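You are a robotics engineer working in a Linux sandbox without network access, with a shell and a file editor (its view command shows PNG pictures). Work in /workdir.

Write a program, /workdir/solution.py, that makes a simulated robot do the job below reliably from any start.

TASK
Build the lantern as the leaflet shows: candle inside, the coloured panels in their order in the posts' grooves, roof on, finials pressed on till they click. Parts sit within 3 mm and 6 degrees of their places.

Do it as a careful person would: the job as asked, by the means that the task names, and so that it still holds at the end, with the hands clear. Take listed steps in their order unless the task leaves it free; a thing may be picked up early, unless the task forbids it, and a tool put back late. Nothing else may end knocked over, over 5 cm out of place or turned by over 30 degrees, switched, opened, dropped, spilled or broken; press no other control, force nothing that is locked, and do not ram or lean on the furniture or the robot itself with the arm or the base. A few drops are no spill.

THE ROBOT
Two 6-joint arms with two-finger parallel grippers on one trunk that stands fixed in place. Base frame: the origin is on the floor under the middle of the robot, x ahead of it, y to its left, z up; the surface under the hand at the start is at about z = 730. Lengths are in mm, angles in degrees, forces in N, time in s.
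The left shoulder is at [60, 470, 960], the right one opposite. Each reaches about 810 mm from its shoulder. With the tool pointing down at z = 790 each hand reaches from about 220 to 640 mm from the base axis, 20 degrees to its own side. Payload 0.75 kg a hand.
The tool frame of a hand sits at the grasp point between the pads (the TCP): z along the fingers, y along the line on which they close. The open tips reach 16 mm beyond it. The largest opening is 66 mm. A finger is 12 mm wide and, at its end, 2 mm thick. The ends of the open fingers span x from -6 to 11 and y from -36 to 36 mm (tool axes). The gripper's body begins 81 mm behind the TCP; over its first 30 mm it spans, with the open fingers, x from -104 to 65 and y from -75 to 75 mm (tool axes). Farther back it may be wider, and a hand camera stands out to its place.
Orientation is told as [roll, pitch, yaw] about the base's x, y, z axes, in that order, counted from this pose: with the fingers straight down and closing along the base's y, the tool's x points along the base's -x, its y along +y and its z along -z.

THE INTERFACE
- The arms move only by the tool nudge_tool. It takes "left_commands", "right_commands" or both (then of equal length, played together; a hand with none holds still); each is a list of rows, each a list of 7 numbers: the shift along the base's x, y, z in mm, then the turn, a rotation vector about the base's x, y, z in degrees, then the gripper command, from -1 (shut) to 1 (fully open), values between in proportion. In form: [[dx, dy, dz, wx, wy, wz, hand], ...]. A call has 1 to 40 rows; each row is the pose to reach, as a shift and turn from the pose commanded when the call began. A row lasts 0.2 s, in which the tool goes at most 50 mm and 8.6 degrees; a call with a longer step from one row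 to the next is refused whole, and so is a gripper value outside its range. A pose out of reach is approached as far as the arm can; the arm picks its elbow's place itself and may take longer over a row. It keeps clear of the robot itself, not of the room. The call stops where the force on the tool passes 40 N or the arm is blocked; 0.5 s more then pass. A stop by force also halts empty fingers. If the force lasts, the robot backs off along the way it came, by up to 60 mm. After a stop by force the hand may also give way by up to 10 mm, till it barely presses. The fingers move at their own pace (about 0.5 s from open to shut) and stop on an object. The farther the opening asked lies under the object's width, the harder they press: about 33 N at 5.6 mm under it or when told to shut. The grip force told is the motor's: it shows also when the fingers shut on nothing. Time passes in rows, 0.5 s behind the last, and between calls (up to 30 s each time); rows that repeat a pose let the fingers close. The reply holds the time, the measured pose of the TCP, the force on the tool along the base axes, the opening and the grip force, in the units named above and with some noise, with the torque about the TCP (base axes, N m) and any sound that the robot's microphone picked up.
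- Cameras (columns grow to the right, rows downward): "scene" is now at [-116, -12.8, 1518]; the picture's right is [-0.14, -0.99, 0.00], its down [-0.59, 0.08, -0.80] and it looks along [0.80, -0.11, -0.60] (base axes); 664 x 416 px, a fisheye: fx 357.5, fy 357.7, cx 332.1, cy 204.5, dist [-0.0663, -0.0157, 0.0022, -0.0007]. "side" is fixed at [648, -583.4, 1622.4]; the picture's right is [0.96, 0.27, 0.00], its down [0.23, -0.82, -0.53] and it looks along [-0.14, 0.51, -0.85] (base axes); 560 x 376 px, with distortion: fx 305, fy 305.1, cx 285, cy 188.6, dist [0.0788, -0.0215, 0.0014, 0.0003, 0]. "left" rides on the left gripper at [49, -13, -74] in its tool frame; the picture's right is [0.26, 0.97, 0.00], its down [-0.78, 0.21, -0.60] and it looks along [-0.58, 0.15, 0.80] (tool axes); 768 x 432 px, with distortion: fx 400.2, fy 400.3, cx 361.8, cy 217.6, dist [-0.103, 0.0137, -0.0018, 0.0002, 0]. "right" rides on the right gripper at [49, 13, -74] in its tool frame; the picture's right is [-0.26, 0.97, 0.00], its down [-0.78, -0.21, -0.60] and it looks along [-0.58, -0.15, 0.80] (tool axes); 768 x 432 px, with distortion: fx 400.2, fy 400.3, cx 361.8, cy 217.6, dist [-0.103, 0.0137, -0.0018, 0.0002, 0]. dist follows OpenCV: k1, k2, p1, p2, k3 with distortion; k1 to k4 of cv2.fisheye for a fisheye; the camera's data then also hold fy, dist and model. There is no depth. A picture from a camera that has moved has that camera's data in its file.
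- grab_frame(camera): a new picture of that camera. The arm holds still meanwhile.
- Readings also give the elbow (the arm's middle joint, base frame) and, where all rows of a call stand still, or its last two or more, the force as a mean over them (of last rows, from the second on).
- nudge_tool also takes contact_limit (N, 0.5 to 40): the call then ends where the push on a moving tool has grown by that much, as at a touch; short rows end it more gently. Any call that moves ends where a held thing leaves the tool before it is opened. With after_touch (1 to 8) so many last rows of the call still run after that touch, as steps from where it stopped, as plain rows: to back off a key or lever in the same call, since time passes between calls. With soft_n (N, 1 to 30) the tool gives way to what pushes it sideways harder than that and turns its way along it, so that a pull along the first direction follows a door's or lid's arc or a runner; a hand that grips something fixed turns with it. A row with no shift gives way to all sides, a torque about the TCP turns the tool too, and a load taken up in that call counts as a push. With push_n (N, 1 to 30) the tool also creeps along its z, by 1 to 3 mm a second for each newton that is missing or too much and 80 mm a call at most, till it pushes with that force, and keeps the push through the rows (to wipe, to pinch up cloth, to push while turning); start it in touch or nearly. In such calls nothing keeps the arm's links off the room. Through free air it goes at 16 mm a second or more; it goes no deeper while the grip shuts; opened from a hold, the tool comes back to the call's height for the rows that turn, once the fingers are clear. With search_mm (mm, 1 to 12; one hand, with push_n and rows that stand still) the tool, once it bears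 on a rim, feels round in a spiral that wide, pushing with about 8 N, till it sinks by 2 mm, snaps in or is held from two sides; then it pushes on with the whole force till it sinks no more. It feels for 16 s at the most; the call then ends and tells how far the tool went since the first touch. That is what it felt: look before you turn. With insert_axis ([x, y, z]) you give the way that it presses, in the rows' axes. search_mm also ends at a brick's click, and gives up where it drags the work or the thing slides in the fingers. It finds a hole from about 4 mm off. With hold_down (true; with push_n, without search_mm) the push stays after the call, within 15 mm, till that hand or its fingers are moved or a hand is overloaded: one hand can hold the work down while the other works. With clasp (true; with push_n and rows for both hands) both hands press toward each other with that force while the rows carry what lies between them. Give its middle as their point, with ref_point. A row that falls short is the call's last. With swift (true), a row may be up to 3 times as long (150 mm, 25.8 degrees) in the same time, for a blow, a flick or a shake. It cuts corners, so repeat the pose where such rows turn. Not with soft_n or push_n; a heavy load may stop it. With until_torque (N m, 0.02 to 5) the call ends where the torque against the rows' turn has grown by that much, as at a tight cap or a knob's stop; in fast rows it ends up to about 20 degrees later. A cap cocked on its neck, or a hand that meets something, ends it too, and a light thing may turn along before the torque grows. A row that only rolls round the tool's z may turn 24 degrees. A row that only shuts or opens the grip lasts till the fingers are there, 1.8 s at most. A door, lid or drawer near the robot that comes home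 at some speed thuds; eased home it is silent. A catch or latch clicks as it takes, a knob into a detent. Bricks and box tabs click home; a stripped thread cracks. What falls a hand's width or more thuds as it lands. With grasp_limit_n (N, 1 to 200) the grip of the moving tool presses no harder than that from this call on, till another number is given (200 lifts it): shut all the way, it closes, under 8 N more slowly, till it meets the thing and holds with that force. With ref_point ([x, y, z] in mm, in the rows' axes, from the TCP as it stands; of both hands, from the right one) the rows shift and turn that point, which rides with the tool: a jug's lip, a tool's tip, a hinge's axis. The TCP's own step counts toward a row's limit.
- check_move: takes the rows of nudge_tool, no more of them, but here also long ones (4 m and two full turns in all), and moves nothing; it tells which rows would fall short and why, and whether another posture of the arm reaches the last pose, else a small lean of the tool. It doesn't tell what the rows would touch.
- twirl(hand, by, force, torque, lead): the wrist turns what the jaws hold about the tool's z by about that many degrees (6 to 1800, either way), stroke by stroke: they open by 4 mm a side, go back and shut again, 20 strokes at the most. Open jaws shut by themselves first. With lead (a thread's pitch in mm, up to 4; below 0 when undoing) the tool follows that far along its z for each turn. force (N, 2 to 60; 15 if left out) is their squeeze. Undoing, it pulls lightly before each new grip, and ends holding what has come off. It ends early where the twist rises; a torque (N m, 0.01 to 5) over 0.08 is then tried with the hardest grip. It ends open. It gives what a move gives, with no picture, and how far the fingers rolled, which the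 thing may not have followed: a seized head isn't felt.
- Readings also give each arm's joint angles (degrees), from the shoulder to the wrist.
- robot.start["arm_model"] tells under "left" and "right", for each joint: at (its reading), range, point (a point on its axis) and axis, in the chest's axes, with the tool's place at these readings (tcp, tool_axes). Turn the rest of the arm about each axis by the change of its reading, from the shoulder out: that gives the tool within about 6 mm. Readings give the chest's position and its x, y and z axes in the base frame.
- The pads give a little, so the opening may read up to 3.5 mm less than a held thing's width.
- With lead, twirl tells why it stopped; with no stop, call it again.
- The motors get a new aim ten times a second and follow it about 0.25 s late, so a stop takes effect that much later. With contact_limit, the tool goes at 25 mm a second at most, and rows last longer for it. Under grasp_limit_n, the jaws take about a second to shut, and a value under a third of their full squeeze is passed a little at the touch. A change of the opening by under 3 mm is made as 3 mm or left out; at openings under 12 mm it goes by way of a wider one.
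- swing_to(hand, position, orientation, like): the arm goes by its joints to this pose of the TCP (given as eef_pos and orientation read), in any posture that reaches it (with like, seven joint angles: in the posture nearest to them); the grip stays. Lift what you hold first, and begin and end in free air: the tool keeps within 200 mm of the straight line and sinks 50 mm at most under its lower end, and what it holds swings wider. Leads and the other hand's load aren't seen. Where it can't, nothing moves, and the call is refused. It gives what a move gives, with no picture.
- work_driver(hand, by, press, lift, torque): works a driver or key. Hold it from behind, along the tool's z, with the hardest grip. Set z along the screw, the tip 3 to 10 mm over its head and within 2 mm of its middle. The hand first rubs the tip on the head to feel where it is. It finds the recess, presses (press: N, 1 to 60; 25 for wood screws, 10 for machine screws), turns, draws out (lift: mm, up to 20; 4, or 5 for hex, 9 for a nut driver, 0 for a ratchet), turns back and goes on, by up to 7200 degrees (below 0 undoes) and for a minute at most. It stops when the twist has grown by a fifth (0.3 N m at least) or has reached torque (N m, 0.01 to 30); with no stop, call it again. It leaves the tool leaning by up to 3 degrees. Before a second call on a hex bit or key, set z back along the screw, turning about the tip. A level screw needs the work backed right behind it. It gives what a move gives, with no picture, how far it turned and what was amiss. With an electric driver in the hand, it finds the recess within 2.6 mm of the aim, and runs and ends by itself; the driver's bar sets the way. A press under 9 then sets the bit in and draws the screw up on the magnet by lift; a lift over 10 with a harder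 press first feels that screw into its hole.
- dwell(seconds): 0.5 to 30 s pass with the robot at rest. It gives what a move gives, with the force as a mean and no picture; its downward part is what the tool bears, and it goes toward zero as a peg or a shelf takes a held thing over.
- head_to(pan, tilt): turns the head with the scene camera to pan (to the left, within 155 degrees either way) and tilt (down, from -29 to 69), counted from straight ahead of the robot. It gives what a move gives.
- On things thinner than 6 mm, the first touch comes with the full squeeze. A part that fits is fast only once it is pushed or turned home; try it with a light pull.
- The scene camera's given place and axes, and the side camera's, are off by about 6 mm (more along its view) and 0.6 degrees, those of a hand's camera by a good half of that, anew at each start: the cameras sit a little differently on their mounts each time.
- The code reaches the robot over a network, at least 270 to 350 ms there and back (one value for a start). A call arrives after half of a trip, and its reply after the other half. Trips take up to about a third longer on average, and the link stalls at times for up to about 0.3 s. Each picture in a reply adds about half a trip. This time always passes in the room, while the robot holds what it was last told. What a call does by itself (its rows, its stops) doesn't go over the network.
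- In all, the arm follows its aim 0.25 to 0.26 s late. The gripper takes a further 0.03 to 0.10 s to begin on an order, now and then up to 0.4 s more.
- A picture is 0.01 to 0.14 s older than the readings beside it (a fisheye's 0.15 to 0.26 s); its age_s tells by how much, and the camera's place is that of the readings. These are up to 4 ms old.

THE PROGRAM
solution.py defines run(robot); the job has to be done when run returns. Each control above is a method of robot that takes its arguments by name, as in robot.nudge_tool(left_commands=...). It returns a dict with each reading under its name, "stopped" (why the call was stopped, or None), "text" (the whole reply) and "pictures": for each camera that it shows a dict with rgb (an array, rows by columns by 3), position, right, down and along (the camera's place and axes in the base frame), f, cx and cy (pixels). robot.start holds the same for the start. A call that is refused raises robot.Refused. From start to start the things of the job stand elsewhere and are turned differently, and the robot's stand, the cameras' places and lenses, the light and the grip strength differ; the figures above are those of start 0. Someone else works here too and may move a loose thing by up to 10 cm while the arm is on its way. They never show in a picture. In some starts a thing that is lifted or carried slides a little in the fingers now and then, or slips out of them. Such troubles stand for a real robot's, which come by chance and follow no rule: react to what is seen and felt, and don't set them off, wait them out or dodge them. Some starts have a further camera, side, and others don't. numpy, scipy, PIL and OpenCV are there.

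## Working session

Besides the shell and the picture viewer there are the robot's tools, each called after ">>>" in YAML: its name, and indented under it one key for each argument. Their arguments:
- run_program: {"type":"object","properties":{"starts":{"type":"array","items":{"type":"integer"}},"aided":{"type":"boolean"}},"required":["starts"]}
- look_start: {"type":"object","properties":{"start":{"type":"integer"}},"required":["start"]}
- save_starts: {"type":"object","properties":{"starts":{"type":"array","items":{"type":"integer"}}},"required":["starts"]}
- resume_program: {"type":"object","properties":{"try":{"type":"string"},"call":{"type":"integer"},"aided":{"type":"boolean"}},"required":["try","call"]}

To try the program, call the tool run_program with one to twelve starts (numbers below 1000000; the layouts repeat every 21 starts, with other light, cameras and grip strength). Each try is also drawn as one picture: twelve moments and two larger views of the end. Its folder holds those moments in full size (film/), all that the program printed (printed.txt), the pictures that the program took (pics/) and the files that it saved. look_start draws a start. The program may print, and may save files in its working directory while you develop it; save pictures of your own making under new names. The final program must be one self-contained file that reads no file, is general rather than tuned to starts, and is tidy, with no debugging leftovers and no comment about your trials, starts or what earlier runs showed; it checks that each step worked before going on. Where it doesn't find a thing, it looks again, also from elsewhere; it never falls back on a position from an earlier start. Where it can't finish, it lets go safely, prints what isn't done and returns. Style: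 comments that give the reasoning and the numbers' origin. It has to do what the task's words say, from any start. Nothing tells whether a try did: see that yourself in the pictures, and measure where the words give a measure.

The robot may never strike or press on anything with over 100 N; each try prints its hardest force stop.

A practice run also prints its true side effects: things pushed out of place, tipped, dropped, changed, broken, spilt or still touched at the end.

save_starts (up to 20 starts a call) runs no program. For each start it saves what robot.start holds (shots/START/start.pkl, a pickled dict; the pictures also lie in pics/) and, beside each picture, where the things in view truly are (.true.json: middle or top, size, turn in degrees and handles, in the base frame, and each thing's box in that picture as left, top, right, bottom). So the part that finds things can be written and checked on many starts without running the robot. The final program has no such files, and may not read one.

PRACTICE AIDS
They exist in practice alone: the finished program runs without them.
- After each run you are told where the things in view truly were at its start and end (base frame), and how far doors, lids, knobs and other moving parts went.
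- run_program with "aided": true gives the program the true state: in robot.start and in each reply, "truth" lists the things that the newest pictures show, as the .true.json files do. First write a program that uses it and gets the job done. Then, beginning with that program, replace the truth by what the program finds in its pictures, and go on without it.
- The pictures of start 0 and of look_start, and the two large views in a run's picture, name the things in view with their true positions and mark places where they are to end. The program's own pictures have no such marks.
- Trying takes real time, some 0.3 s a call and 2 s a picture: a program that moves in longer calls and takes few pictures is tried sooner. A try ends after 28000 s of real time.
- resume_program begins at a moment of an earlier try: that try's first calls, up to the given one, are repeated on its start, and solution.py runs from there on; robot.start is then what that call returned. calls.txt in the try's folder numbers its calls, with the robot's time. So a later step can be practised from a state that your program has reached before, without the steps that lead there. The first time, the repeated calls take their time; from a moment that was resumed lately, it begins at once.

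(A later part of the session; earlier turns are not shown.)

```bash
cd /workdir && cat src/p3_vision.py src/p4_belief.py
```

```text
# ---------------------------------------------------------------------------
# Pictures
# ---------------------------------------------------------------------------

# Brightness and two colour differences; the latter are stressed because shading leaves them alone.
CHANNELS = np.array([[1 / 3, 1 / 3, 1 / 3], [2, -2, 0], [0, 1.5, -1.5]], np.float32)
EDGE_NOISE = 0.3   # px: the error of a whole edge's place, however many points lie on it


class View:
    """One picture with its lens."""

    def __init__(self, picture):
        self.rgb = picture["rgb"]
        self.size = np.array(self.rgb.shape[1::-1])
        self.focal = np.array([picture["f"], picture.get("fy", picture["f"])])
        self.centre = np.array([picture["cx"], picture["cy"]])
        self.dist, self.fisheye = np.array(picture["dist"], float), picture["model"] == "fisheye"
        axes = np.stack([picture["right"], picture["down"], picture["along"]], 1)
        self.told = pose(Rotation.from_matrix(axes).as_matrix(), picture["position"])
        smooth = cv2.GaussianBlur(self.rgb.astype(np.float32), (0, 0), 0.6)
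        # The lens blurs light, not grey values, so edges lie right only with the gamma undone.
        self.light = 255 * (smooth / 255) ** 2.2
        self.logs = np.log(smooth + 8) @ CHANNELS.T
        self.cover = []   # (shape, pose in the camera's frame) of all that may hide something
        self.ridges = {}

    def pixels(self, X):
        xy = X[..., :2] / np.maximum(X[..., 2:], 1e-3)
        r2, k = (xy ** 2).sum(-1, keepdims=True), self.dist
        if self.fisheye:
            r = np.sqrt(r2) + 1e-9
            t = np.arctan(r)
            xy = xy / r * t * (1 + t ** 2 * (k[0] + t ** 2 * (k[1] + t ** 2 * (k[2] + t ** 2 * k[3]))))
        else:
            r2 = np.minimum(r2, 2.5)   # the polynomial means nothing far outside the picture
            p = k[[3, 2]]
            xy = xy * (1 + r2 * (k[0] + r2 * (k[1] + r2 * k[4])) + 2 * np.clip(xy, -2, 2) @ p[:, None]) + r2 * p
        return xy * self.focal + self.centre

    def shows(self, shape, T, points):
        """Which points of a shape at T are inside the picture and not hidden."""
        X = apply(T, points)
        uv = self.pixels(X)
        ok = (X[:, 2] > 15) & (uv > 3).all(1) & (uv < self.size - 4).all(1)
        for other, where in [(shape, T)] + self.cover:
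            ok[ok] = ~other.hides(inv(where)[:3, 3], apply(inv(where), X[ok]))
        return ok

    def edges(self, shape, T):
        points, directions, number = shape.outline(inv(T)[:3, 3])
        ok = self.shows(shape, T, points)
        return points[ok], directions[ok], number[ok]

    def project(self, T, points, directions):
        """Edge points' pixels, the edges' normals there, and the pixels' change with a twist of T."""
        X = apply(T, points)
        uv = self.pixels(X)
        G = np.stack([self.pixels(X + 0.01 * T[:3, k]) - uv for k in range(3)], -1) * 100
        along = np.einsum("nij,nj->ni", G, directions)
        normals = along[:, ::-1] * (-1, 1) / (norm(along, axis=1, keepdims=True) + 1e-9)
        return uv, normals, np.concatenate([G, np.cross(points[:, None], G) * DEG], -1)

    def nearest_edges(self, uv, normals, reach):
        """How far along its normal each point has an edge of the picture, and how clear that is (0 to 1)."""
        d = np.arange(-reach - 2, reach + 2.01, 0.5)
        profile = 0
        for along in range(-2, 3):
            at = (uv + along * normals[:, ::-1] * (1, -1))[:, None] + d[:, None] * normals[:, None]
            profile += cv2.remap(self.light, at.astype(np.float32), None, cv2.INTER_LINEAR,
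                                 borderMode=cv2.BORDER_REPLICATE) / 5
        level = 2.2 * profile.mean(1, keepdims=True) + 6
        d, g = d[2:-2], norm((profile[:, 4:] - profile[:, :-4]) / level @ CHANNELS.T, axis=2)
        peak = np.zeros(g.shape, bool)
        peak[:, 1:-1] = (g[:, 1:-1] >= g[:, :-2]) & (g[:, 1:-1] > g[:, 2:])
        i = np.arange(len(g))
        k = np.argmax(peak * np.minimum(g, 0.5) * np.exp(-(d / reach) ** 2), 1).clip(1, len(d) - 2)
        a, b, c = g[i, k - 1], g[i, k], g[i, k + 1]
        clear = peak[i, k] * np.clip((b - 0.04) / 0.12, 0, 1)
        return np.where(clear > 0, d[k] + 0.25 * (a - c) / np.minimum(a - 2 * b + c, -1e-6), 0), clear

    def ridge_maps(self, blur):
        """Edge strength (0 to 1) for eight directions, widened by blur pixels."""
        if blur not in self.ridges:
            if blur:
                maps = [cv2.GaussianBlur(cv2.dilate(m, np.ones((blur + 1, blur + 1))), (0, 0), blur / 2)
                        for m in self.ridge_maps(0)]
            else:
                gx, gy = (cv2.Sobel(cv2.GaussianBlur(self.logs, (0, 0), 0.8), cv2.CV_32F, *o) / 4 for o in ((1, 0), (0, 1)))
                across = [norm(gx * np.float32(np.cos(a)) + gy * np.float32(np.sin(a)), axis=2) for a in np.arange(8) * np.pi / 8]
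                maps = [np.maximum(across[k] - across[k - 4], 0) for k in range(8)]
                maps = [m / (m + 0.1) for m in maps]
            self.ridges[blur] = np.array(maps)
        return self.ridges[blur]

    def sample(self, maps, layers, uv):
        u, v = (np.clip(np.rint(uv[..., k]).astype(int), 0, self.size[k] - 1) for k in (0, 1))
        return maps[layers, v, u]


def thinned(count, most):
    return np.linspace(0, count - 1, min(count, most)).astype(int)


def guesses(view, shape, T, spread):
    """A few poses near T (covariance spread) at which the outline lies on edges of the picture.

    Thousands are drawn, and the best bred on ever sharper edge maps."""
    points, directions, _ = view.edges(shape, T)
    some = thinned(len(points), 160)
    uv, normals, G = view.project(T, points[some], directions[some])
    layers = np.rint(np.arctan2(normals[:, 1], normals[:, 0]) * 8 / np.pi).astype(int) % 8
    root = np.linalg.cholesky(spread)
    _, sway, axes = np.linalg.svd(G.reshape(-1, 6) @ root / np.sqrt(len(uv)), full_matrices=False)
    if sway[0] < 0.7:
        return [T]
    root, dice = root @ axes.T, np.random.default_rng(0)
    moves = (G @ root).reshape(-1, 6).T.astype(np.float32)
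    z = 1.4 * dice.standard_normal((int(np.clip(60 * np.prod(1 + sway / 2), 1000, 16000)), 6))
    for blur in (8, 4, 2, 0)[0 if sway[0] > 15 else 1 if sway[0] > 4 else 2:]:
        at = uv + (z.astype(np.float32) @ moves).reshape(len(z), -1, 2)
        score = view.sample(view.ridge_maps(blur), layers, at).mean(1) - 0.002 * (z ** 2).sum(1)
        best, z = [], z[np.argsort(-score)[:1500]]
        while len(z) and len(best) < (40 if blur else 3):
            best.append(z[0])
            z = z[norm((z - z[0]) * sway, axis=1) > 1.5 + blur / 2]
        z = np.repeat(best, 100, 0) + dice.standard_normal((100 * len(best), 6)) * np.minimum(0.5 * blur / sway, 0.7)
    return [T @ twist(root @ z) for z in best]


def mixup(uv, normals):
    """How far an edge may seem off because a parallel one runs within 3.5 px of it."""
    across, along = (n @ uv.T - (n * uv).sum(1, keepdims=True) for n in (normals, normals[:, ::-1] * (1, -1)))
    beside = (np.abs(across) < 3.5) & (np.abs(along) < 5) & (np.abs(normals @ normals.T) > 0.97)
    return np.abs(across * beside).max(1) / 2


def fit(view, shape, T, expected, spread):
    """Pull the outline at T onto the picture's edges, against the spring of the expected pose.

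    Returns the pose, the information that the edges give on it, and the share of them found."""
    spring = block_diag(np.linalg.inv(spread), EDGE_NOISE ** -2)
    for reach in 4, 3, 2, 1.5:
        points, directions, number = view.edges(shape, T)
        if len(points) < 10:
            return T, 0 * spread, 0.0
        uv, normals, G = view.project(T, points, directions)
        gap, clear = view.nearest_edges(uv, normals, reach)
        # A seventh unknown lets the whole outline swell, as bright things do. Without it, a small
        # part's size in the picture would seem to tell its distance far better than it does.
        outward = uv - uv.mean(0)
        J = np.c_[np.einsum("ni,nij->nj", normals, G), (normals * outward).sum(1) / (norm(outward, axis=1) + 1)]
        # The points of one edge err together, so an edge counts as three at most.
        weight = clear / np.maximum(np.bincount(number)[number] / 3, 2) / (EDGE_NOISE ** 2 + mixup(uv, normals) ** 2)
        stretch, x = np.r_[untwist(inv(expected) @ T), 0], np.zeros(7)
        for width in reach, reach / 2, 0.8, 0.8:
            w = weight / (1 + ((gap - J @ x) / width) ** 2) ** 2
            H = J.T @ (J * w[:, None])
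            x = np.linalg.solve(H + spring, J.T @ (w * gap) - spring @ stretch)
        T = T @ twist(x)
    information = H[:6, :6] - np.outer(H[:6, 6], H[:6, 6]) / (H + spring)[6, 6]
    return T, information, float(np.mean(np.minimum(2 * clear, 1) * (np.abs(gap - J @ x) < 0.9)))


def match(view, shape, expected, spread):
    """The best fit near the expected pose, and its distance from it in standard deviations."""
    fits = []
    for guess in guesses(view, shape, expected, spread):
        T, information, found = fit(view, shape, guess, expected, spread)
        x = untwist(inv(expected) @ T)
        fits.append((T, information, found, np.sqrt(x @ np.linalg.solve(spread, x))))
    return max(fits, key=lambda f: f[2] - 0.003 * f[3] ** 2)


# ---------------------------------------------------------------------------
# What is believed about arms, cameras and parts: one Kalman filter over all
# their errors, so that every picture of a part also calibrates the arm.
# ---------------------------------------------------------------------------

class Belief:
    def __init__(self):
        self.x, self.P = np.zeros(0), np.zeros((0, 0))

    def add(self, sigmas):
        """New unknowns with these standard deviations; returns their numbers."""
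        slots = len(self.x) + np.arange(len(sigmas))
        self.x, self.P = np.pad(self.x, (0, len(slots))), np.pad(self.P, (0, len(slots)))
        self.fade(slots, 0, sigmas)
        return slots

    def fade(self, slots, keep, sigmas):
        """Keep a share of what is known about the slots, and add fresh doubt."""
        self.x[slots] *= keep
        self.P[slots] *= keep
        self.P[:, slots] *= keep
        self.P[slots, slots] += np.square(sigmas)

    def relative(self, a, b):
        """The pose of frame b in frame a, its Jacobian over the unknowns, and its covariance."""
        T, J = inv(a.world()) @ b.world(), np.zeros((6, len(self.x)))
        for i in set(a.chain()) | set(b.chain()):
            self.x[i] += 1e-3
            J[:, i] = untwist(inv(T) @ inv(a.world()) @ b.world()) * 1e3
            self.x[i] -= 1e-3
        return T, J, J @ self.P @ J.T + 1e-6 * np.eye(6)

    def update(self, J, spread, correction, information):
        """Take in a fit that moved a relative pose by correction."""
        PJ = self.P @ J.T
        self.x += PJ @ np.linalg.solve(spread, correction)
        self.P -= PJ @ np.linalg.solve(np.eye(6) + information @ spread, information) @ PJ.T
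        self.P = (self.P + self.P.T) / 2


class Frame:
    """A pose on a parent frame (None: the robot's base frame), with an unknown error."""

    def __init__(self, belief, parent=None, nominal=None, sigmas=(0,) * 6):
        self.belief, self.parent = belief, parent
        self.nominal = np.eye(4) if nominal is None else nominal
        self.slots = belief.add(sigmas)

    def local(self):
        return self.nominal @ twist(self.belief.x[self.slots])

    def world(self):
        return self.parent.world() @ self.local() if self.parent else self.local()

    def chain(self):
        return [*self.slots, *(self.parent.chain() if self.parent else ())]

    def put(self, parent, local, sigmas, about=np.eye(4)):
        """Start afresh from this pose on this parent."""
        self.parent, self.nominal = parent, local
        self.belief.fade(self.slots, 0, np.zeros(6))
        self.doubt(sigmas, about)

    def doubt(self, sigmas, about=np.eye(4)):
        """Allow for shifts along and turns about the axes of a pose in this frame."""
        R = about[:3, :3]
        A = np.block([[R, np.cross(about[:3, 3], R.T).T * DEG], [0 * R, R]]) * sigmas
        self.belief.P[np.ix_(self.slots, self.slots)] += A @ A.T


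SEATED = np.array([0.6, 0.6, 0.3, 1.3, 1.3, 2])   # the play of a part in its seat, as standard deviations


class Part(Frame):
    def __init__(self, belief, name, kind, shape):
        super().__init__(belief)
        self.name, self.kind, self.shape = name, kind, shape
        self.known = False   # whether its place is

    def at(self, x=0, y=0, z=0):
        return apply(self.world(), (x, y, z))

    def jostle(self):
        """A touch may have moved it in its seat, though never far from there."""
        self.belief.fade(self.slots, 0.85, np.sqrt(1 - 0.85 ** 2) * SEATED)


# ---------------------------------------------------------------------------
# The arms
# ---------------------------------------------------------------------------

# Half the dead band that friction gives each joint, from slow sweeps to and fro.
# Taken a fifth too small, since too much makes corrections overshoot.
PLAY = np.array([0.14, 0.95, 0.2, 0.04, 0.1, 0.12])
# How the true pose differs from the one read: the joints' zeros, their flex under the
# hand's weight, a fixed rest, and a rest that wanders as the arm moves.
ZEROS, FLEX = (1.5, 1.5, 1.5, 4, 2, 3), (0, 0.3, 0.3, 0.5, 0.5, 0)
FIXED, WANDER = (3, 3, 3, 0.7, 0.7, 0.7), np.array([0.7, 0.7, 0.7, 0.2, 0.2, 0.2])
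MOUNT = 3, 3, 3.5, 0.35, 0.35, 0.35   # a hand camera on its gripper, as the task gives it
OPEN = 66


class Arm(Frame):
    def __init__(self, rig, side):
        super().__init__(rig.belief, sigmas=(*ZEROS, *FLEX, *FIXED, *WANDER))
        self.rig, self.side, self.sign = rig, side, 1 if side == "left" else -1
        self.q = None
        self.refresh()
        self.aim = self.q.copy()    # the joint angles last commanded
        self.lag = np.zeros(6)      # where each joint stands in its dead band
        self.sag = np.zeros(6)      # how far, beyond that, it hangs off its command in free air
        self.grip = 1.0
        self.camera = Frame(rig.belief, self, inv(self.read) @ View(rig.reply["pictures"][side]).told, MOUNT)
        self.mounted = False        # whether the camera's place has been measured against the fingers

    def refresh(self, read=None):
        reply, before = self.rig.reply, self.q
        R = Rotation.from_euler("xyz", reply[self.side + "_orientation"], degrees=True).as_matrix()
        self.read = pose(R, reply[self.side + "_eef_pos"]) @ DOWN if read is None else read
        self.opening, self.force = reply[self.side + "_opening"], np.array(reply[self.side + "_contact_force"])
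        self.q = inverse(self.read, self.sign)
        self.levers = jacobian(self.q, self.sign)[2] / 10
        if before is not None:
            keep = np.exp(-norm(self.q - before) / 30)
            self.belief.fade(self.slots[18:], keep, WANDER * np.sqrt(1 - keep ** 2))

    def truly(self, q, levers):
        x = self.belief.x[self.slots]
        return moved(forward(q + x[:6] + x[6:12] * levers, self.sign)[0], x[12:18] + x[18:])

    def local(self):
        return self.truly(self.q, self.levers)

    def to_read(self, goal):
        """The pose that will be read when the tool truly is at goal."""
        T = goal
        for _ in range(4):
            q = inverse(T, self.sign)
            T = forward(q, self.sign)[0] @ inv(self.truly(q, jacobian(q, self.sign)[2] / 10)) @ goal
        return T

    def command(self):
        return forward(self.aim, self.sign)[0]

    def send(self, aims):
        """Command these poses in turn, in rows that keep under the limits of 50 mm and 8.6 degrees."""
        poses = [self.command()]
        for T in aims:
            last = poses[-1]
            d = offset(last, T)
            n = int(max(norm(d[:3]) / 45, norm(d[3:]) / 8)) + 1
            poses += [moved(last, d * (k + 1) / n) for k in range(n)]
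        for k in range(0, len(poses) - 1, 40):
            rows = [[*map(float, offset(poses[k], T)), self.grip] for T in poses[k + 1:k + 41]]
            self.rig.call("nudge_tool", **{self.side + "_commands": rows})
            self.aim = inverse(poses[k + len(rows)], self.sign)
            if self.rig.reply["stopped"]:
                self.aim, self.lag = self.q.copy(), np.zeros(6)
                return False
        return True

    def drive(self, path, touching=False):
        """Go through these joint angles, one a row, each joint's command leading by its dead band.

        While the hand touches something, the sag last seen in free air is used."""
        if not touching:
            self.sag = self.aim - self.q - self.lag
        lag, aims = self.lag, []
        for k, (a, b) in enumerate(zip([self.q] + path, path)):
            lag = np.clip(lag + (b - a) / 0.1 * PLAY, -PLAY, PLAY)
            aims += [a + self.sag + lag] * (k == 0) + [b + self.sag + lag]
        if not self.send([forward(q, self.sign)[0] for q in aims]):
            raise Trouble(f"the {self.side} arm was stopped ({self.rig.reply['stopped']})")
        self.lag = lag

    def follow(self, goal, speed=10, touching=False):
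        """Go straight to this true pose, speed mm a row."""
        self.drive([inverse(T, self.sign) for T in tween(self.read, self.to_read(goal), speed)], touching)

    def step(self, d):
        """Shift and turn the command by d, and keep track of the dead bands."""
        q, aim = self.q, self.aim
        if self.send(tween(self.command(), moved(self.command(), d), 5)):
            went = self.q - q
            lag = np.clip(self.lag + self.aim - aim - went, -PLAY, PLAY)
            self.lag = np.where(np.abs(went) > 0.25, np.sign(went) * PLAY, lag)

    def correct(self, error, point=None, slack=0.6):
        """One step that moves a point riding with the tool by error, a few mm or degrees.

        Turns come in jumps of half a degree, so the tool is only turned when it is off by slack."""
        J, at_point = jacobian(self.q, self.sign), jacobian(self.q, self.sign, point)
        for axes in 3, 6:
            d = np.zeros(6)
            for _ in range(150):
                push = self.lag + np.linalg.solve(J, d)
                rest = error - at_point @ (push - np.clip(push, -PLAY, PLAY))
                d[:axes] += 0.5 * rest[:axes]
            if norm(rest[3:]) < slack and norm(rest[:3]) < 0.3:
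                break
        self.step(d)

    def settle(self, goal, within=1.0, slack=0.8, tip=np.eye(4), tries=5):
        """Correct by the readings till the frame tip of the tool is at goal."""
        for _ in range(tries):
            error = offset(self.world() @ tip, goal)
            if norm(error[:3]) < within and norm(error[3:]) < slack:
                return True
            self.correct(error, (self.read @ tip)[:3, 3], slack)
        return False

    def open(self, width):
        self.grip = float(np.clip(2 * width / OPEN - 1, -1, 1))
        self.send([self.command()] * 2)


def tween(A, B, speed):
    """Poses on the straight way after A up to B, about speed mm apart."""
    d = offset(A, B)
    n = int(max(norm(d[:3]), 4 * norm(d[3:])) / speed) + 1
    return [moved(A, d * (k + 1) / n) for k in range(n)]
```

```bash
cd /workdir && cat src/p5_rig.py src/p6_skills.py
```

```text
# ---------------------------------------------------------------------------
# The robot with what it knows: looking, and getting about without touching
# ---------------------------------------------------------------------------

TABLE = 730
LOW = TABLE + 22   # trays and racks reach about this high; they are not mapped, but kept above
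FAR, SIDE = 660, 620   # the work lies within these; beyond stand walls and the leaflet, which leans back
DECK_FRONT, DECK_TOP = 168, 840   # the slab that carries the arms
DECK = Shape(50).box((-400, DECK_FRONT), (-600, 600), (700, DECK_TOP), BLACK)


class Rig:
    def __init__(self, robot):
        self.robot, self.reply, self.belief = robot, robot.start, Belief()
        self.left, self.right = self.arms = [Arm(self, "left"), Arm(self, "right")]
        self.head = Frame(self.belief, sigmas=(4, 4, 7, 0.4, 0.4, 0.4))   # the scene camera, as the task gives it
        self.parts = []
        self.clicks = 0   # catches heard to take, less those heard to let go

    def call(self, control, **arguments):
        self.reply = getattr(self.robot, control)(**arguments)
        heard = str(self.reply.get("heard"))
        self.clicks += heard.count("snap") + heard.count("click") - heard.count("pop")
        for arm in self.arms:
            arm.refresh()

    def other(self, arm):
        return self.right if arm is self.left else self.left

    def bodies(self, but=()):
        """Shapes and frames of both hands and of all parts whose places are known."""
        hands = [(hand_shape(round(arm.opening)), arm) for arm in self.arms]
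        return [(s, f) for s, f in hands + [(p.shape, p) for p in self.parts if p.known] if f not in but]

    # -- looking

    def picture(self, arm):
        view = View(self.robot.grab_frame(camera=arm.side)["pictures"][arm.side])
        arm.refresh(view.told @ inv(arm.camera.nominal))   # it may have crept since the last reading
        view.camera = arm.camera
        if not arm.mounted and arm.opening > OPEN - 3:
            arm.mounted = self.see(view, arm, finger_edges(arm.opening))
        return view

    def overview(self, pan=0):
        self.call("head_to", pan=pan, tilt=46)
        view = View(self.robot.grab_frame(camera="scene")["pictures"]["scene"])
        view.camera, self.head.nominal = self.head, view.told
        return view

    def cover(self, view, frame):
        """Tell the view what may hide this frame's shape."""
        eye = inv(view.camera.world())
        view.cover = [(s, eye @ f.world()) for s, f in self.bodies([frame])] + [(DECK, eye)]

    def see(self, view, frame, shape=None, least=0.5):
        """Fit a part in the picture and learn from it: True if it is there, False if not, None if out of sight."""
        shape = shape or frame.shape
        self.cover(view, frame)
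        if len(view.edges(shape, inv(view.camera.world()) @ frame.world())[0]) < 20:
            return None
        expected, J, spread = self.belief.relative(view.camera, frame)
        T, information, found, surprise = match(view, shape, expected, spread)
        if found < least or surprise > 5:
            return False
        self.belief.update(J, spread, untwist(inv(expected) @ T), information)
        return True

    def look(self, arm, *parts):
        view = self.picture(arm)
        return [self.see(view, part) for part in parts]

    def face(self, arm, points, distance, lean, liking, subjects=()):
        """Bring the open hand to a place from which the points are in plain sight.

        liking(yaw) ranks the directions; distance and lean are kept as well as may be."""
        points = np.atleast_2d(points)
        eye, room = arm.camera.local()[:3, 3], Room(self, arm, OPEN)
        # The ray that passes between the fingertips, where the picture is widest.
        ray = unit((-0.47, -eye[1] / 100, 0.88))
        cover = [(s, inv(f.world())) for s, f in self.bodies([arm, *subjects])] + [(DECK, np.eye(4))]
        options = itertools.product(range(-180, 180, 15), range(-10, 55, 10), range(distance, distance + 161, 40))
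        best = np.inf, None
        for cost, yaw, tip, far in sorted((liking(y) + abs(t - lean) / 30 + (f - distance) / 80, y, t, f) for y, t, f in options):
            if cost > best[0]:
                break
            T = hand_pose((0, 0, 0), yaw, tip)
            T = shift(*points.mean(0) - apply(T, eye + far * ray)) @ T
            if reachable(T, arm.sign, 12) and room.left(T) > 25:
                cost += 4 * np.any([s.hides(apply(W @ T, eye), apply(W, points)) for s, W in cover], 0).mean()
                if cost < best[0] and route(room, arm, T)[0] > -5:
                    best = cost, T
        if best[1] is None:
            raise Trouble(f"the {arm.side} hand has no place to look from")
        self.travel(arm, best[1], OPEN)

    # -- getting about

    def travel(self, arm, goal, opening=None):
        """Go to a pose in free air, and have the fingers this far open there."""
        if opening and opening < arm.opening - 3:
            arm.open(opening)
        spare, path = route(Room(self, arm, arm.opening), arm, goal)
        if spare < -15:
            raise Trouble(f"the {arm.side} hand has no free way")
        first, last = arm.q - inverse(arm.world(), arm.sign), inverse(arm.to_read(goal), arm.sign) - path[-1]
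        arm.drive([q + first + (last - first) * (k + 1) / len(path) for k, q in enumerate(path)])
        if opening and opening > arm.opening + 3:
            arm.open(opening)

    def rest(self, *arms):
        for arm in arms:
            if norm(arm.world()[:3, 3] - rest_pose(arm)[:3, 3]) > 30:
                self.travel(arm, rest_pose(arm))


def rest_pose(arm):
    """Beside the work and above all parts, out of the head camera's way."""
    return hand_pose((305, 420 * arm.sign, 1030), -10 * arm.sign)


def raised(T, height, sign):
    """T lifted to this height at least, and drawn toward the shoulder as far as its reach demands."""
    T = shift(z=max(0, height - T[2, 3])) @ T
    w = wrist(T) - shoulder(sign)
    most = np.sqrt(max(REACH ** 2 - w[2] ** 2, 0))
    return shift(*unit(w[:2]) * min(0, most - norm(w[:2]))) @ T


def route(room, arm, goal):
    """The simplest way with room to spare, or else the least tight: the mm it lacks, and its joint angles."""
    start, outward = arm.world(), shift(y=130 * arm.sign)
    ends = [(T[:3, 3], room.left(T)) for T in (start, goal)]
    detours = [], [outward @ start], [outward @ goal], [outward @ start, outward @ goal], [rest_pose(arm)]
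    best = -np.inf, None
    for via, height in itertools.product(detours, (0, 860, 920, 980, 1040, 1100)):
        stops = [start] + [raised(T, height, arm.sign) for T in [start] + via + [goal]] + [goal]
        path, spare = joint_path([inverse(T, arm.sign) for T in stops], arm.sign), 0
        for q in path:
            T = forward(q, arm.sign)[0]
            # On its way the arm trails by a centimetre or two; near the ends there may be less room.
            wanted = min([25] + [left - 3 + 0.15 * norm(T[:3, 3] - p) for p, left in ends])
            spare = min(spare, room.left(T) - wanted, 10 * (q[1] - min(JOINT_LOW[1], arm.q[1]) + 3))
            if spare < best[0]:
                break
        if spare > best[0] + 1 or spare == 0:
            best = spare, path
        if spare == 0:
            break
    return best


def joint_path(stops, sign):
    """Joint angles through the stops, in steps of 30 mm or 6 degrees at most."""
    path = []
    for a, b in zip(stops, stops[1:]):
        d = offset(forward(a, sign)[0], forward(b, sign)[0])
        n = int(np.ceil(max(norm(d[:3]) / 30, norm(d[3:]) / 6, np.abs(b - a).max() / 7) - 1e-3))
        path += [a + (b - a) * (k + 1) / n for k in range(n)]
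    return path or stops[-1:]


class Room:
    """Tells how far a hand, with what it holds, would be from everything else."""

    def __init__(self, rig, arm, opening, ignore=(), hands=True):
        held = [p for p in rig.parts if p.parent is arm]
        self.own = [(hand_shape(round(opening)), np.eye(4))] + [(p.shape, p.local()) for p in held if p not in ignore]
        others = rig.bodies([arm, *held, *ignore] + ([] if hands else rig.arms))
        self.cloud = np.vstack([np.zeros((0, 3))] + [apply(f.world(), s.cloud()) for s, f in others])
        self.wrist = wrist(rig.other(arm).world()) if hands else np.full(3, np.inf)

    def left(self, T, floor=LOW):
        room = min(norm(wrist(T) - self.wrist) - 140, SIDE - abs(wrist(T)[1]))
        for shape, local in self.own:
            x, y, z = apply(T @ local, shape.corners).T
            room = min(room, shape.distance(apply(inv(T @ local), self.cloud)), z.min() - floor + 10,
                       np.maximum(x - DECK_FRONT, z - DECK_TOP - 20).min(), (FAR + (z - TABLE) / 2 - x).min(),
                       SIDE - np.abs(y).max())
        return room


# ---------------------------------------------------------------------------
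# Taking a part and setting it in
# ---------------------------------------------------------------------------

PADS = shift(2, 0, 10)   # the fingers' faces part toward their roots, so they grip 7 mm from their ends
STANDOFF = 45            # a grasp begins, and a release ends, this far back along the fingers
ROUND, SQUARE, FLAT = range(0, 360, 15), range(0, 360, 90), (0, 180)


class Kind:
    """How a kind of part is handled.

    width: between the pads. spots: where the pads may lie, the best first. yaws: the hand's turns there.
    feet: the points that go in first. entry: how high above its seat they meet their guides.
    slack: their play there, to each side. clear: how high the part must be to pass everything."""

    def __init__(self, width, spots, yaws, feet=((0, 0, 0),), entry=0, slack=0, clear=0, opening=None):
        self.width, self.spots, self.yaws, self.feet = width, spots, yaws, np.array(feet, float)
        self.entry, self.slack, self.clear = entry, slack, max(entry, clear)
        self.opening = opening or min(width + 22, OPEN)


# The base is pinched between its middle hole and one side.
BASE = Kind(53, [(0, y, 20) for y in (-40.4, 40.4)] + [(x, 0, 20) for x in (-40.4, 40.4)], SQUARE)
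HOLDER = Kind(48, [(0, 0, 26.5)], ROUND, entry=14.2, slack=2)
CANDLE = Kind(38, [(0, 0, 17)], ROUND, entry=7.4, slack=1.2)   # it has 2.3 mm, but is to stand in the middle
POST = Kind(18, [(0, 0, z) for z in (80, 95, 65, 50)], SQUARE, [(0, 0, -TENON)], TENON, 0.7)
PANEL = Kind(4, [(0, 0, 97), (0, 0, 105)], FLAT, [(-PANEL_HALF, 0, 0), (PANEL_HALF, 0, 0)], POST_TOP, 1, PIN_TOP)
ROOF = Kind(22, [(0, 0, 54.5)], ROUND, [(x, y, 0) for x, y in square(PITCH)], PIN_TOP - POST_TOP, 2.5)
FINIAL = Kind(17, [(0, 0, 13)], ROUND, entry=PIN_TOP - POST_TOP - ROOF_PLATE, slack=1.6)
# A finial slides in the grip before it clicks, so it is pressed by both fingertips astride its point.
ASTRIDE = Kind(9, [(0, 0, 33)], ROUND, opening=9)


class Seat:
    """Where a part of this name belongs.

    ideal is its pose on the base; turns about its own axis leave it the same. The parts in the seats
    below guide it. They have play: place() follows their feet, mouth() their upper ends."""

    def __init__(self, name, base, ideal, turns, below=(), place=None, mouth=None):
        self.name, self.base, self.ideal, self.turns, self.below = name, base, ideal, turns, below
        self.place = place or (lambda: base.world() @ ideal)
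        self.mouth, self.part = mouth or self.place, None

    def guides(self):
        return [self.base] + [seat.part for seat in self.below]

    def spin(self, part):
        T = inv(self.place()) @ part.world()
        return min(self.turns, key=lambda spin: norm(untwist(turn(z=-spin) @ T)[3:]))

    def error(self, part):
        """How far the part's middle is beside and above its place, and by what angle the part is off."""
        middle = part.shape.middle()
        T = inv(self.place() @ turn(z=self.spin(part))) @ part.world()
        off = apply(T, middle) - middle
        return norm(off[:2]), off[2], tilt(T) if self.turns == ROUND else norm(untwist(T)[3:])

    def holds(self, part):
        """The task allows 3 mm and 6 degrees. Only the candle's seat has so much play: another part
        that is all the way down, and not wholly beside its guides, is held closer than a picture tells."""
        aside, above, angle = self.error(part)
        return aside < (2.6 if part.kind is CANDLE else 4.5) and abs(above) < 2.7 and angle < 5.5

    def fill(self, part):
        part.put(self.base, self.ideal @ turn(z=self.spin(part)), SEATED)
        self.part = part


def strain(T, sign):
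    """How awkward a pose is: near the end of reach, with the wrist nearly straight or much twisted."""
    q = inverse(T, sign)
    return (max(0, norm(wrist(T) - shoulder(sign)) - 560) / 30 + max(0, 35 - q[4]) / 15
            + (q[3] / 90) ** 2 + (q[5] / 150) ** 2)


def crowding(room, T):
    """A cost for lack of room round the hand at T and on its way there."""
    left = min(room.left(T @ shift(z=-back), floor=TABLE) for back in (0, STANDOFF / 2, STANDOFF))
    return np.inf if left < 1.5 else max(0, 15 - left) / 10


def plan_grasp(rig, part, kind, place, turns):
    """The cost, the arm, the hand's pose on the part and the part's turn at place that suit both ends best."""
    source, options = part.world(), []
    for (rank, spot), yaw, lean in itertools.product(enumerate(kind.spots), kind.yaws, range(0, 61, 5)):
        grasp = hand_pose(spot, yaw, lean) @ inv(PADS)
        take = source @ grasp
        # The pads must close level, and toward the part's axis.
        if abs(take[2, 1]) < 0.2 and abs(grasp[:2, 1] @ (-spot[1], spot[0])) < 1:
            options += [(lean / 25 + rank / 8 + strain(take, arm.sign), arm, grasp) for arm in rig.arms
                        if reachable(take, arm.sign) and reachable(shift(z=20) @ take, arm.sign)]
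    rooms = {arm: Room(rig, arm, kind.opening, [part], hands=False) for arm in rig.arms}
    best = np.inf, None, None, None
    for cost, arm, grasp in sorted(options, key=lambda o: o[0]):
        if cost > best[0]:
            break
        puts = [(cost + strain(shift(z=kind.clear) @ put, arm.sign), spin, put)
                for spin in turns for put in [place @ turn(z=spin) @ grasp]]
        tight = functools.cache(lambda: crowding(rooms[arm], source @ grasp))
        for total, spin, put in sorted(puts, key=lambda p: p[0]):
            if (total < best[0] and all(reachable(shift(z=up) @ put, arm.sign) for up in (0, kind.clear + 15))
                    and total + tight() < best[0]):
                best = min(best, (total + tight() + crowding(rooms[arm], put), arm, grasp, spin), key=lambda b: b[0])
    return best


def reach(rig, arm, part, grasp, opening):
    """Bring the hand to grasp on the part, with a last look on the way."""
    rig.travel(arm, part.world() @ grasp @ shift(z=-STANDOFF), opening)
    part.doubt((1.5, 1.5, 0.3, 0.3, 0.3, 0.5))
    if rig.look(arm, part) == [False]:
        raise Missing(part)
    for back, within in (STANDOFF - 10, 2), (12, 1.5), (0, 0.9):
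        goal = part.world() @ grasp @ shift(z=-back)
        arm.follow(goal, 8)
        arm.settle(goal, within)


def grip(rig, arm, part, grasp):
    reach(rig, arm, part, grasp, part.kind.opening)
    local = inv(arm.world()) @ part.world()
    arm.open(0)
    # The pads turn the part's faces onto theirs and centre it.
    local = PADS @ turn(*np.cross((local @ grasp)[:3, 1], (0, 1, 0)) / DEG) @ inv(PADS) @ local
    local = shift(y=-(local @ grasp @ PADS)[1, 3]) @ local
    part.put(arm, local, (1.5, 0.5, 1.5, 1, 1.5, 0.5), inv(local) @ PADS)
    check_grip(arm, part)


def check_grip(arm, part):
    # The pads give, so the opening reads up to 3.5 mm under the width.
    if not max(part.kind.width - 3.7, 1) < arm.opening < part.kind.width + 4:
        raise Missing(part)


def let_go(arm, part, parent):
    arm.follow(arm.world(), touching=True)   # takes the load off, so that the hand doesn't jump
    part.put(parent, inv(parent.world()) @ part.world() if parent else part.world(), (1, 1, 1.5, 1.5, 1.5, 1.5))
    arm.open(part.kind.opening - 4)
    arm.follow(arm.world() @ shift(z=-STANDOFF), 6, touching=True)


def press(rig, finial):
    """Push a finial down till it is heard to click, or the robot stops at its 40 N."""
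    _, arm, grasp, _ = plan_grasp(rig, finial, ASTRIDE, finial.world(), [0])
    if not arm:
        raise Trouble("no hand can press the finial")
    rig.rest(rig.other(arm))
    reach(rig, arm, finial, grasp, ASTRIDE.opening)
    free, clicks, spot = arm.command(), rig.clicks, (finial.world() @ grasp @ PADS)[:3, 3]
    for _ in range(25):
        off = spot - (arm.world() @ PADS)[:3, 3]
        if rig.clicks > clicks or off[2] > 12 or norm(off[:2]) > 5:
            break   # done, or the fingers are not on it
        # The arm gives about a millimetre for each newton, and not straight up. The loose posts would
        # lean with it, so the fingers are steered back over the pin at each step.
        if not arm.send([shift(*0.6 * off[:2], -4) @ arm.command()]):
            break
    if not rig.reply["stopped"]:
        arm.send(tween(arm.command(), free, 6))
    arm.follow(shift(z=STANDOFF) @ arm.world(), 6, touching=True)


class Fitting:
    """One hand sets the part that it holds into its seat, while the other one watches."""

    def __init__(self, rig, arm, part, seat, spin):
        self.rig, self.arm, self.part, self.seat, self.spin = rig, arm, part, seat, spin
        self.kind, self.observer, self.watched_from = part.kind, rig.other(arm), None
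        self.target = seat.mouth
        # A turn is worth mending when it takes up half of the feet's play.
        self.angle = min(1.2, 0.45 * self.kind.slack / (norm(self.kind.feet[0, :2]) + 1) / DEG)

    def goal(self, up=0):
        return shift(z=up) @ self.target() @ turn(z=self.spin)

    def tool(self, up):
        return self.goal(up) @ inv(self.part.local())

    def feet(self):
        """How far each foot is from its place in the seat."""
        return apply(self.part.world(), self.kind.feet) - apply(self.goal(), self.kind.feet)

    def height(self):
        return self.feet()[:, 2].max()

    def aside(self):
        return norm(self.feet()[:, :2], axis=1).max()

    def watch(self):
        """Bring the free hand to a place on its own side, across its last line of sight."""
        sign, last = self.observer.sign, self.watched_from

        def liking(yaw):
            wish = abs(yaw + 50 * sign) / 60 if last is None else 3 * abs(np.cos((yaw - last) * DEG))
            return wish + max(0, abs(yaw + 85 * sign) - 55) / 5

        marks = np.vstack([apply(self.goal(self.kind.entry + up), self.kind.feet + aside)
                           for up in (3, 15) for aside in 6 * circle(4)])
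        self.rig.face(self.observer, marks, 230, 25, liking, [self.part, self.seat.guides()[0]])
        self.watched_from = heading(-self.observer.world()[:3, 0])

    def look(self, touched=False):
        """Measure the part against its guides. It may have slid along the pads or turned on them."""
        rig, part, pads, guides = self.rig, self.part, inv(self.part.local()) @ PADS, self.seat.guides()
        check_grip(self.arm, part)
        part.doubt(np.array((0.5, 0.1, 0.5, 0.3, 0.5, 0.1)) * (3 if touched else 1), pads)
        if touched:
            guides[0].doubt((1, 1, 0, 0, 0, 0.7))
            for guide in guides[1:]:
                guide.jostle()
        # A hand sees its own panel only edge on.
        views = [rig.picture(arm) for arm in (self.observer, self.arm)[:1 if self.kind is PANEL else 2]]
        for view, guide in itertools.product(views, guides):
            rig.see(view, guide)
        if not any([rig.see(view, part) for view in views]):
            part.doubt((5, 0.5, 5, 2, 6, 1), pads)
            if not any([rig.see(view, part) for view in views]):
                raise Trouble(f"the {part.name} is not seen in the fingers")

    def steer(self, down):
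        """One step onto the line above the seat, and down by so much."""
        error = offset(self.part.world(), self.goal())
        error[2] = -down
        self.arm.correct(error, (self.arm.read @ self.part.local())[:3, 3], self.angle)

    def hover(self):
        """Come to 4 mm above the guides, always from above, so that the joints' friction is known."""
        arm, kind, tip = self.arm, self.kind, self.part.local
        arm.follow(self.tool(kind.clear + 10), 5)
        arm.settle(self.goal(kind.clear + 10), 1.5, tip=tip())
        if kind.clear > kind.entry:
            self.look()
            arm.settle(self.goal(kind.clear + 6), 1, tip=tip())
        arm.follow(self.tool(kind.entry + 4), 3)
        self.look()

    def peck(self):
        """Aim, and go down till the feet are in or the hand leans on them with a few newtons."""
        kind = self.kind
        for _ in range(10):
            if self.aside() < 0.55 * kind.slack and self.height() < kind.entry + 3.5:
                break
            self.steer(np.clip(self.height() - kind.entry - 2.5, -1, 1.5))
        unspent = 0
        while unspent < 4 and self.height() > kind.entry - 4:
            before = self.height()
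            self.steer(3)
            unspent += 3 - min(before - self.height(), 3)

    def rub(self):
        """Spirals on the rim, each centred anew, since the soft wrist lets the tenon drift."""
        for radius in 2, 3, 3, 4:
            if self.height() < self.kind.entry - 2.5:
                break
            centre = shift(*-self.feet()[0, :2], -0.5) @ self.arm.command()
            self.arm.send([shift(*radius * (1 - k / 20) * circle(8)[k % 8]) @ centre for k in range(21)])

    def enter(self):
        kind, self.target, self.watched_from = self.kind, self.seat.mouth, None
        self.rig.travel(self.arm, self.tool(kind.clear + 20))
        self.watch()
        self.look(touched=True)
        for attempt in range(8):
            self.hover()
            if attempt % 2 == 0 and kind.slack <= 1:
                self.watch()
                self.look()
            self.peck()
            if kind is POST:
                self.rub()
            self.look(touched=True)
            if self.height() < kind.entry - 2 and self.aside() < 4:
                return
            self.arm.follow(shift(z=10) @ self.arm.world(), 3, touching=True)
            self.look(touched=True)
        raise Trouble(f"the {self.part.name} did not go in")

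    def lower(self):
        """Down the seat's own line: following a post that the part pushes over would push it farther."""
        self.target = self.seat.place
        looked, stalls = self.height(), 0
        while self.height() > 4:
            before = self.height()
            stride = np.clip(before / 3, 3, 9)
            self.steer(stride)
            stalled = before - self.height() < 0.35 * stride
            if stalled or looked - self.height() > 25:
                self.look(touched=True)
                looked = self.height()
            stalls += stalled
            if stalls > 3:
                raise Trouble(f"the {self.part.name} sticks")
        self.steer(self.height() + 2)
```

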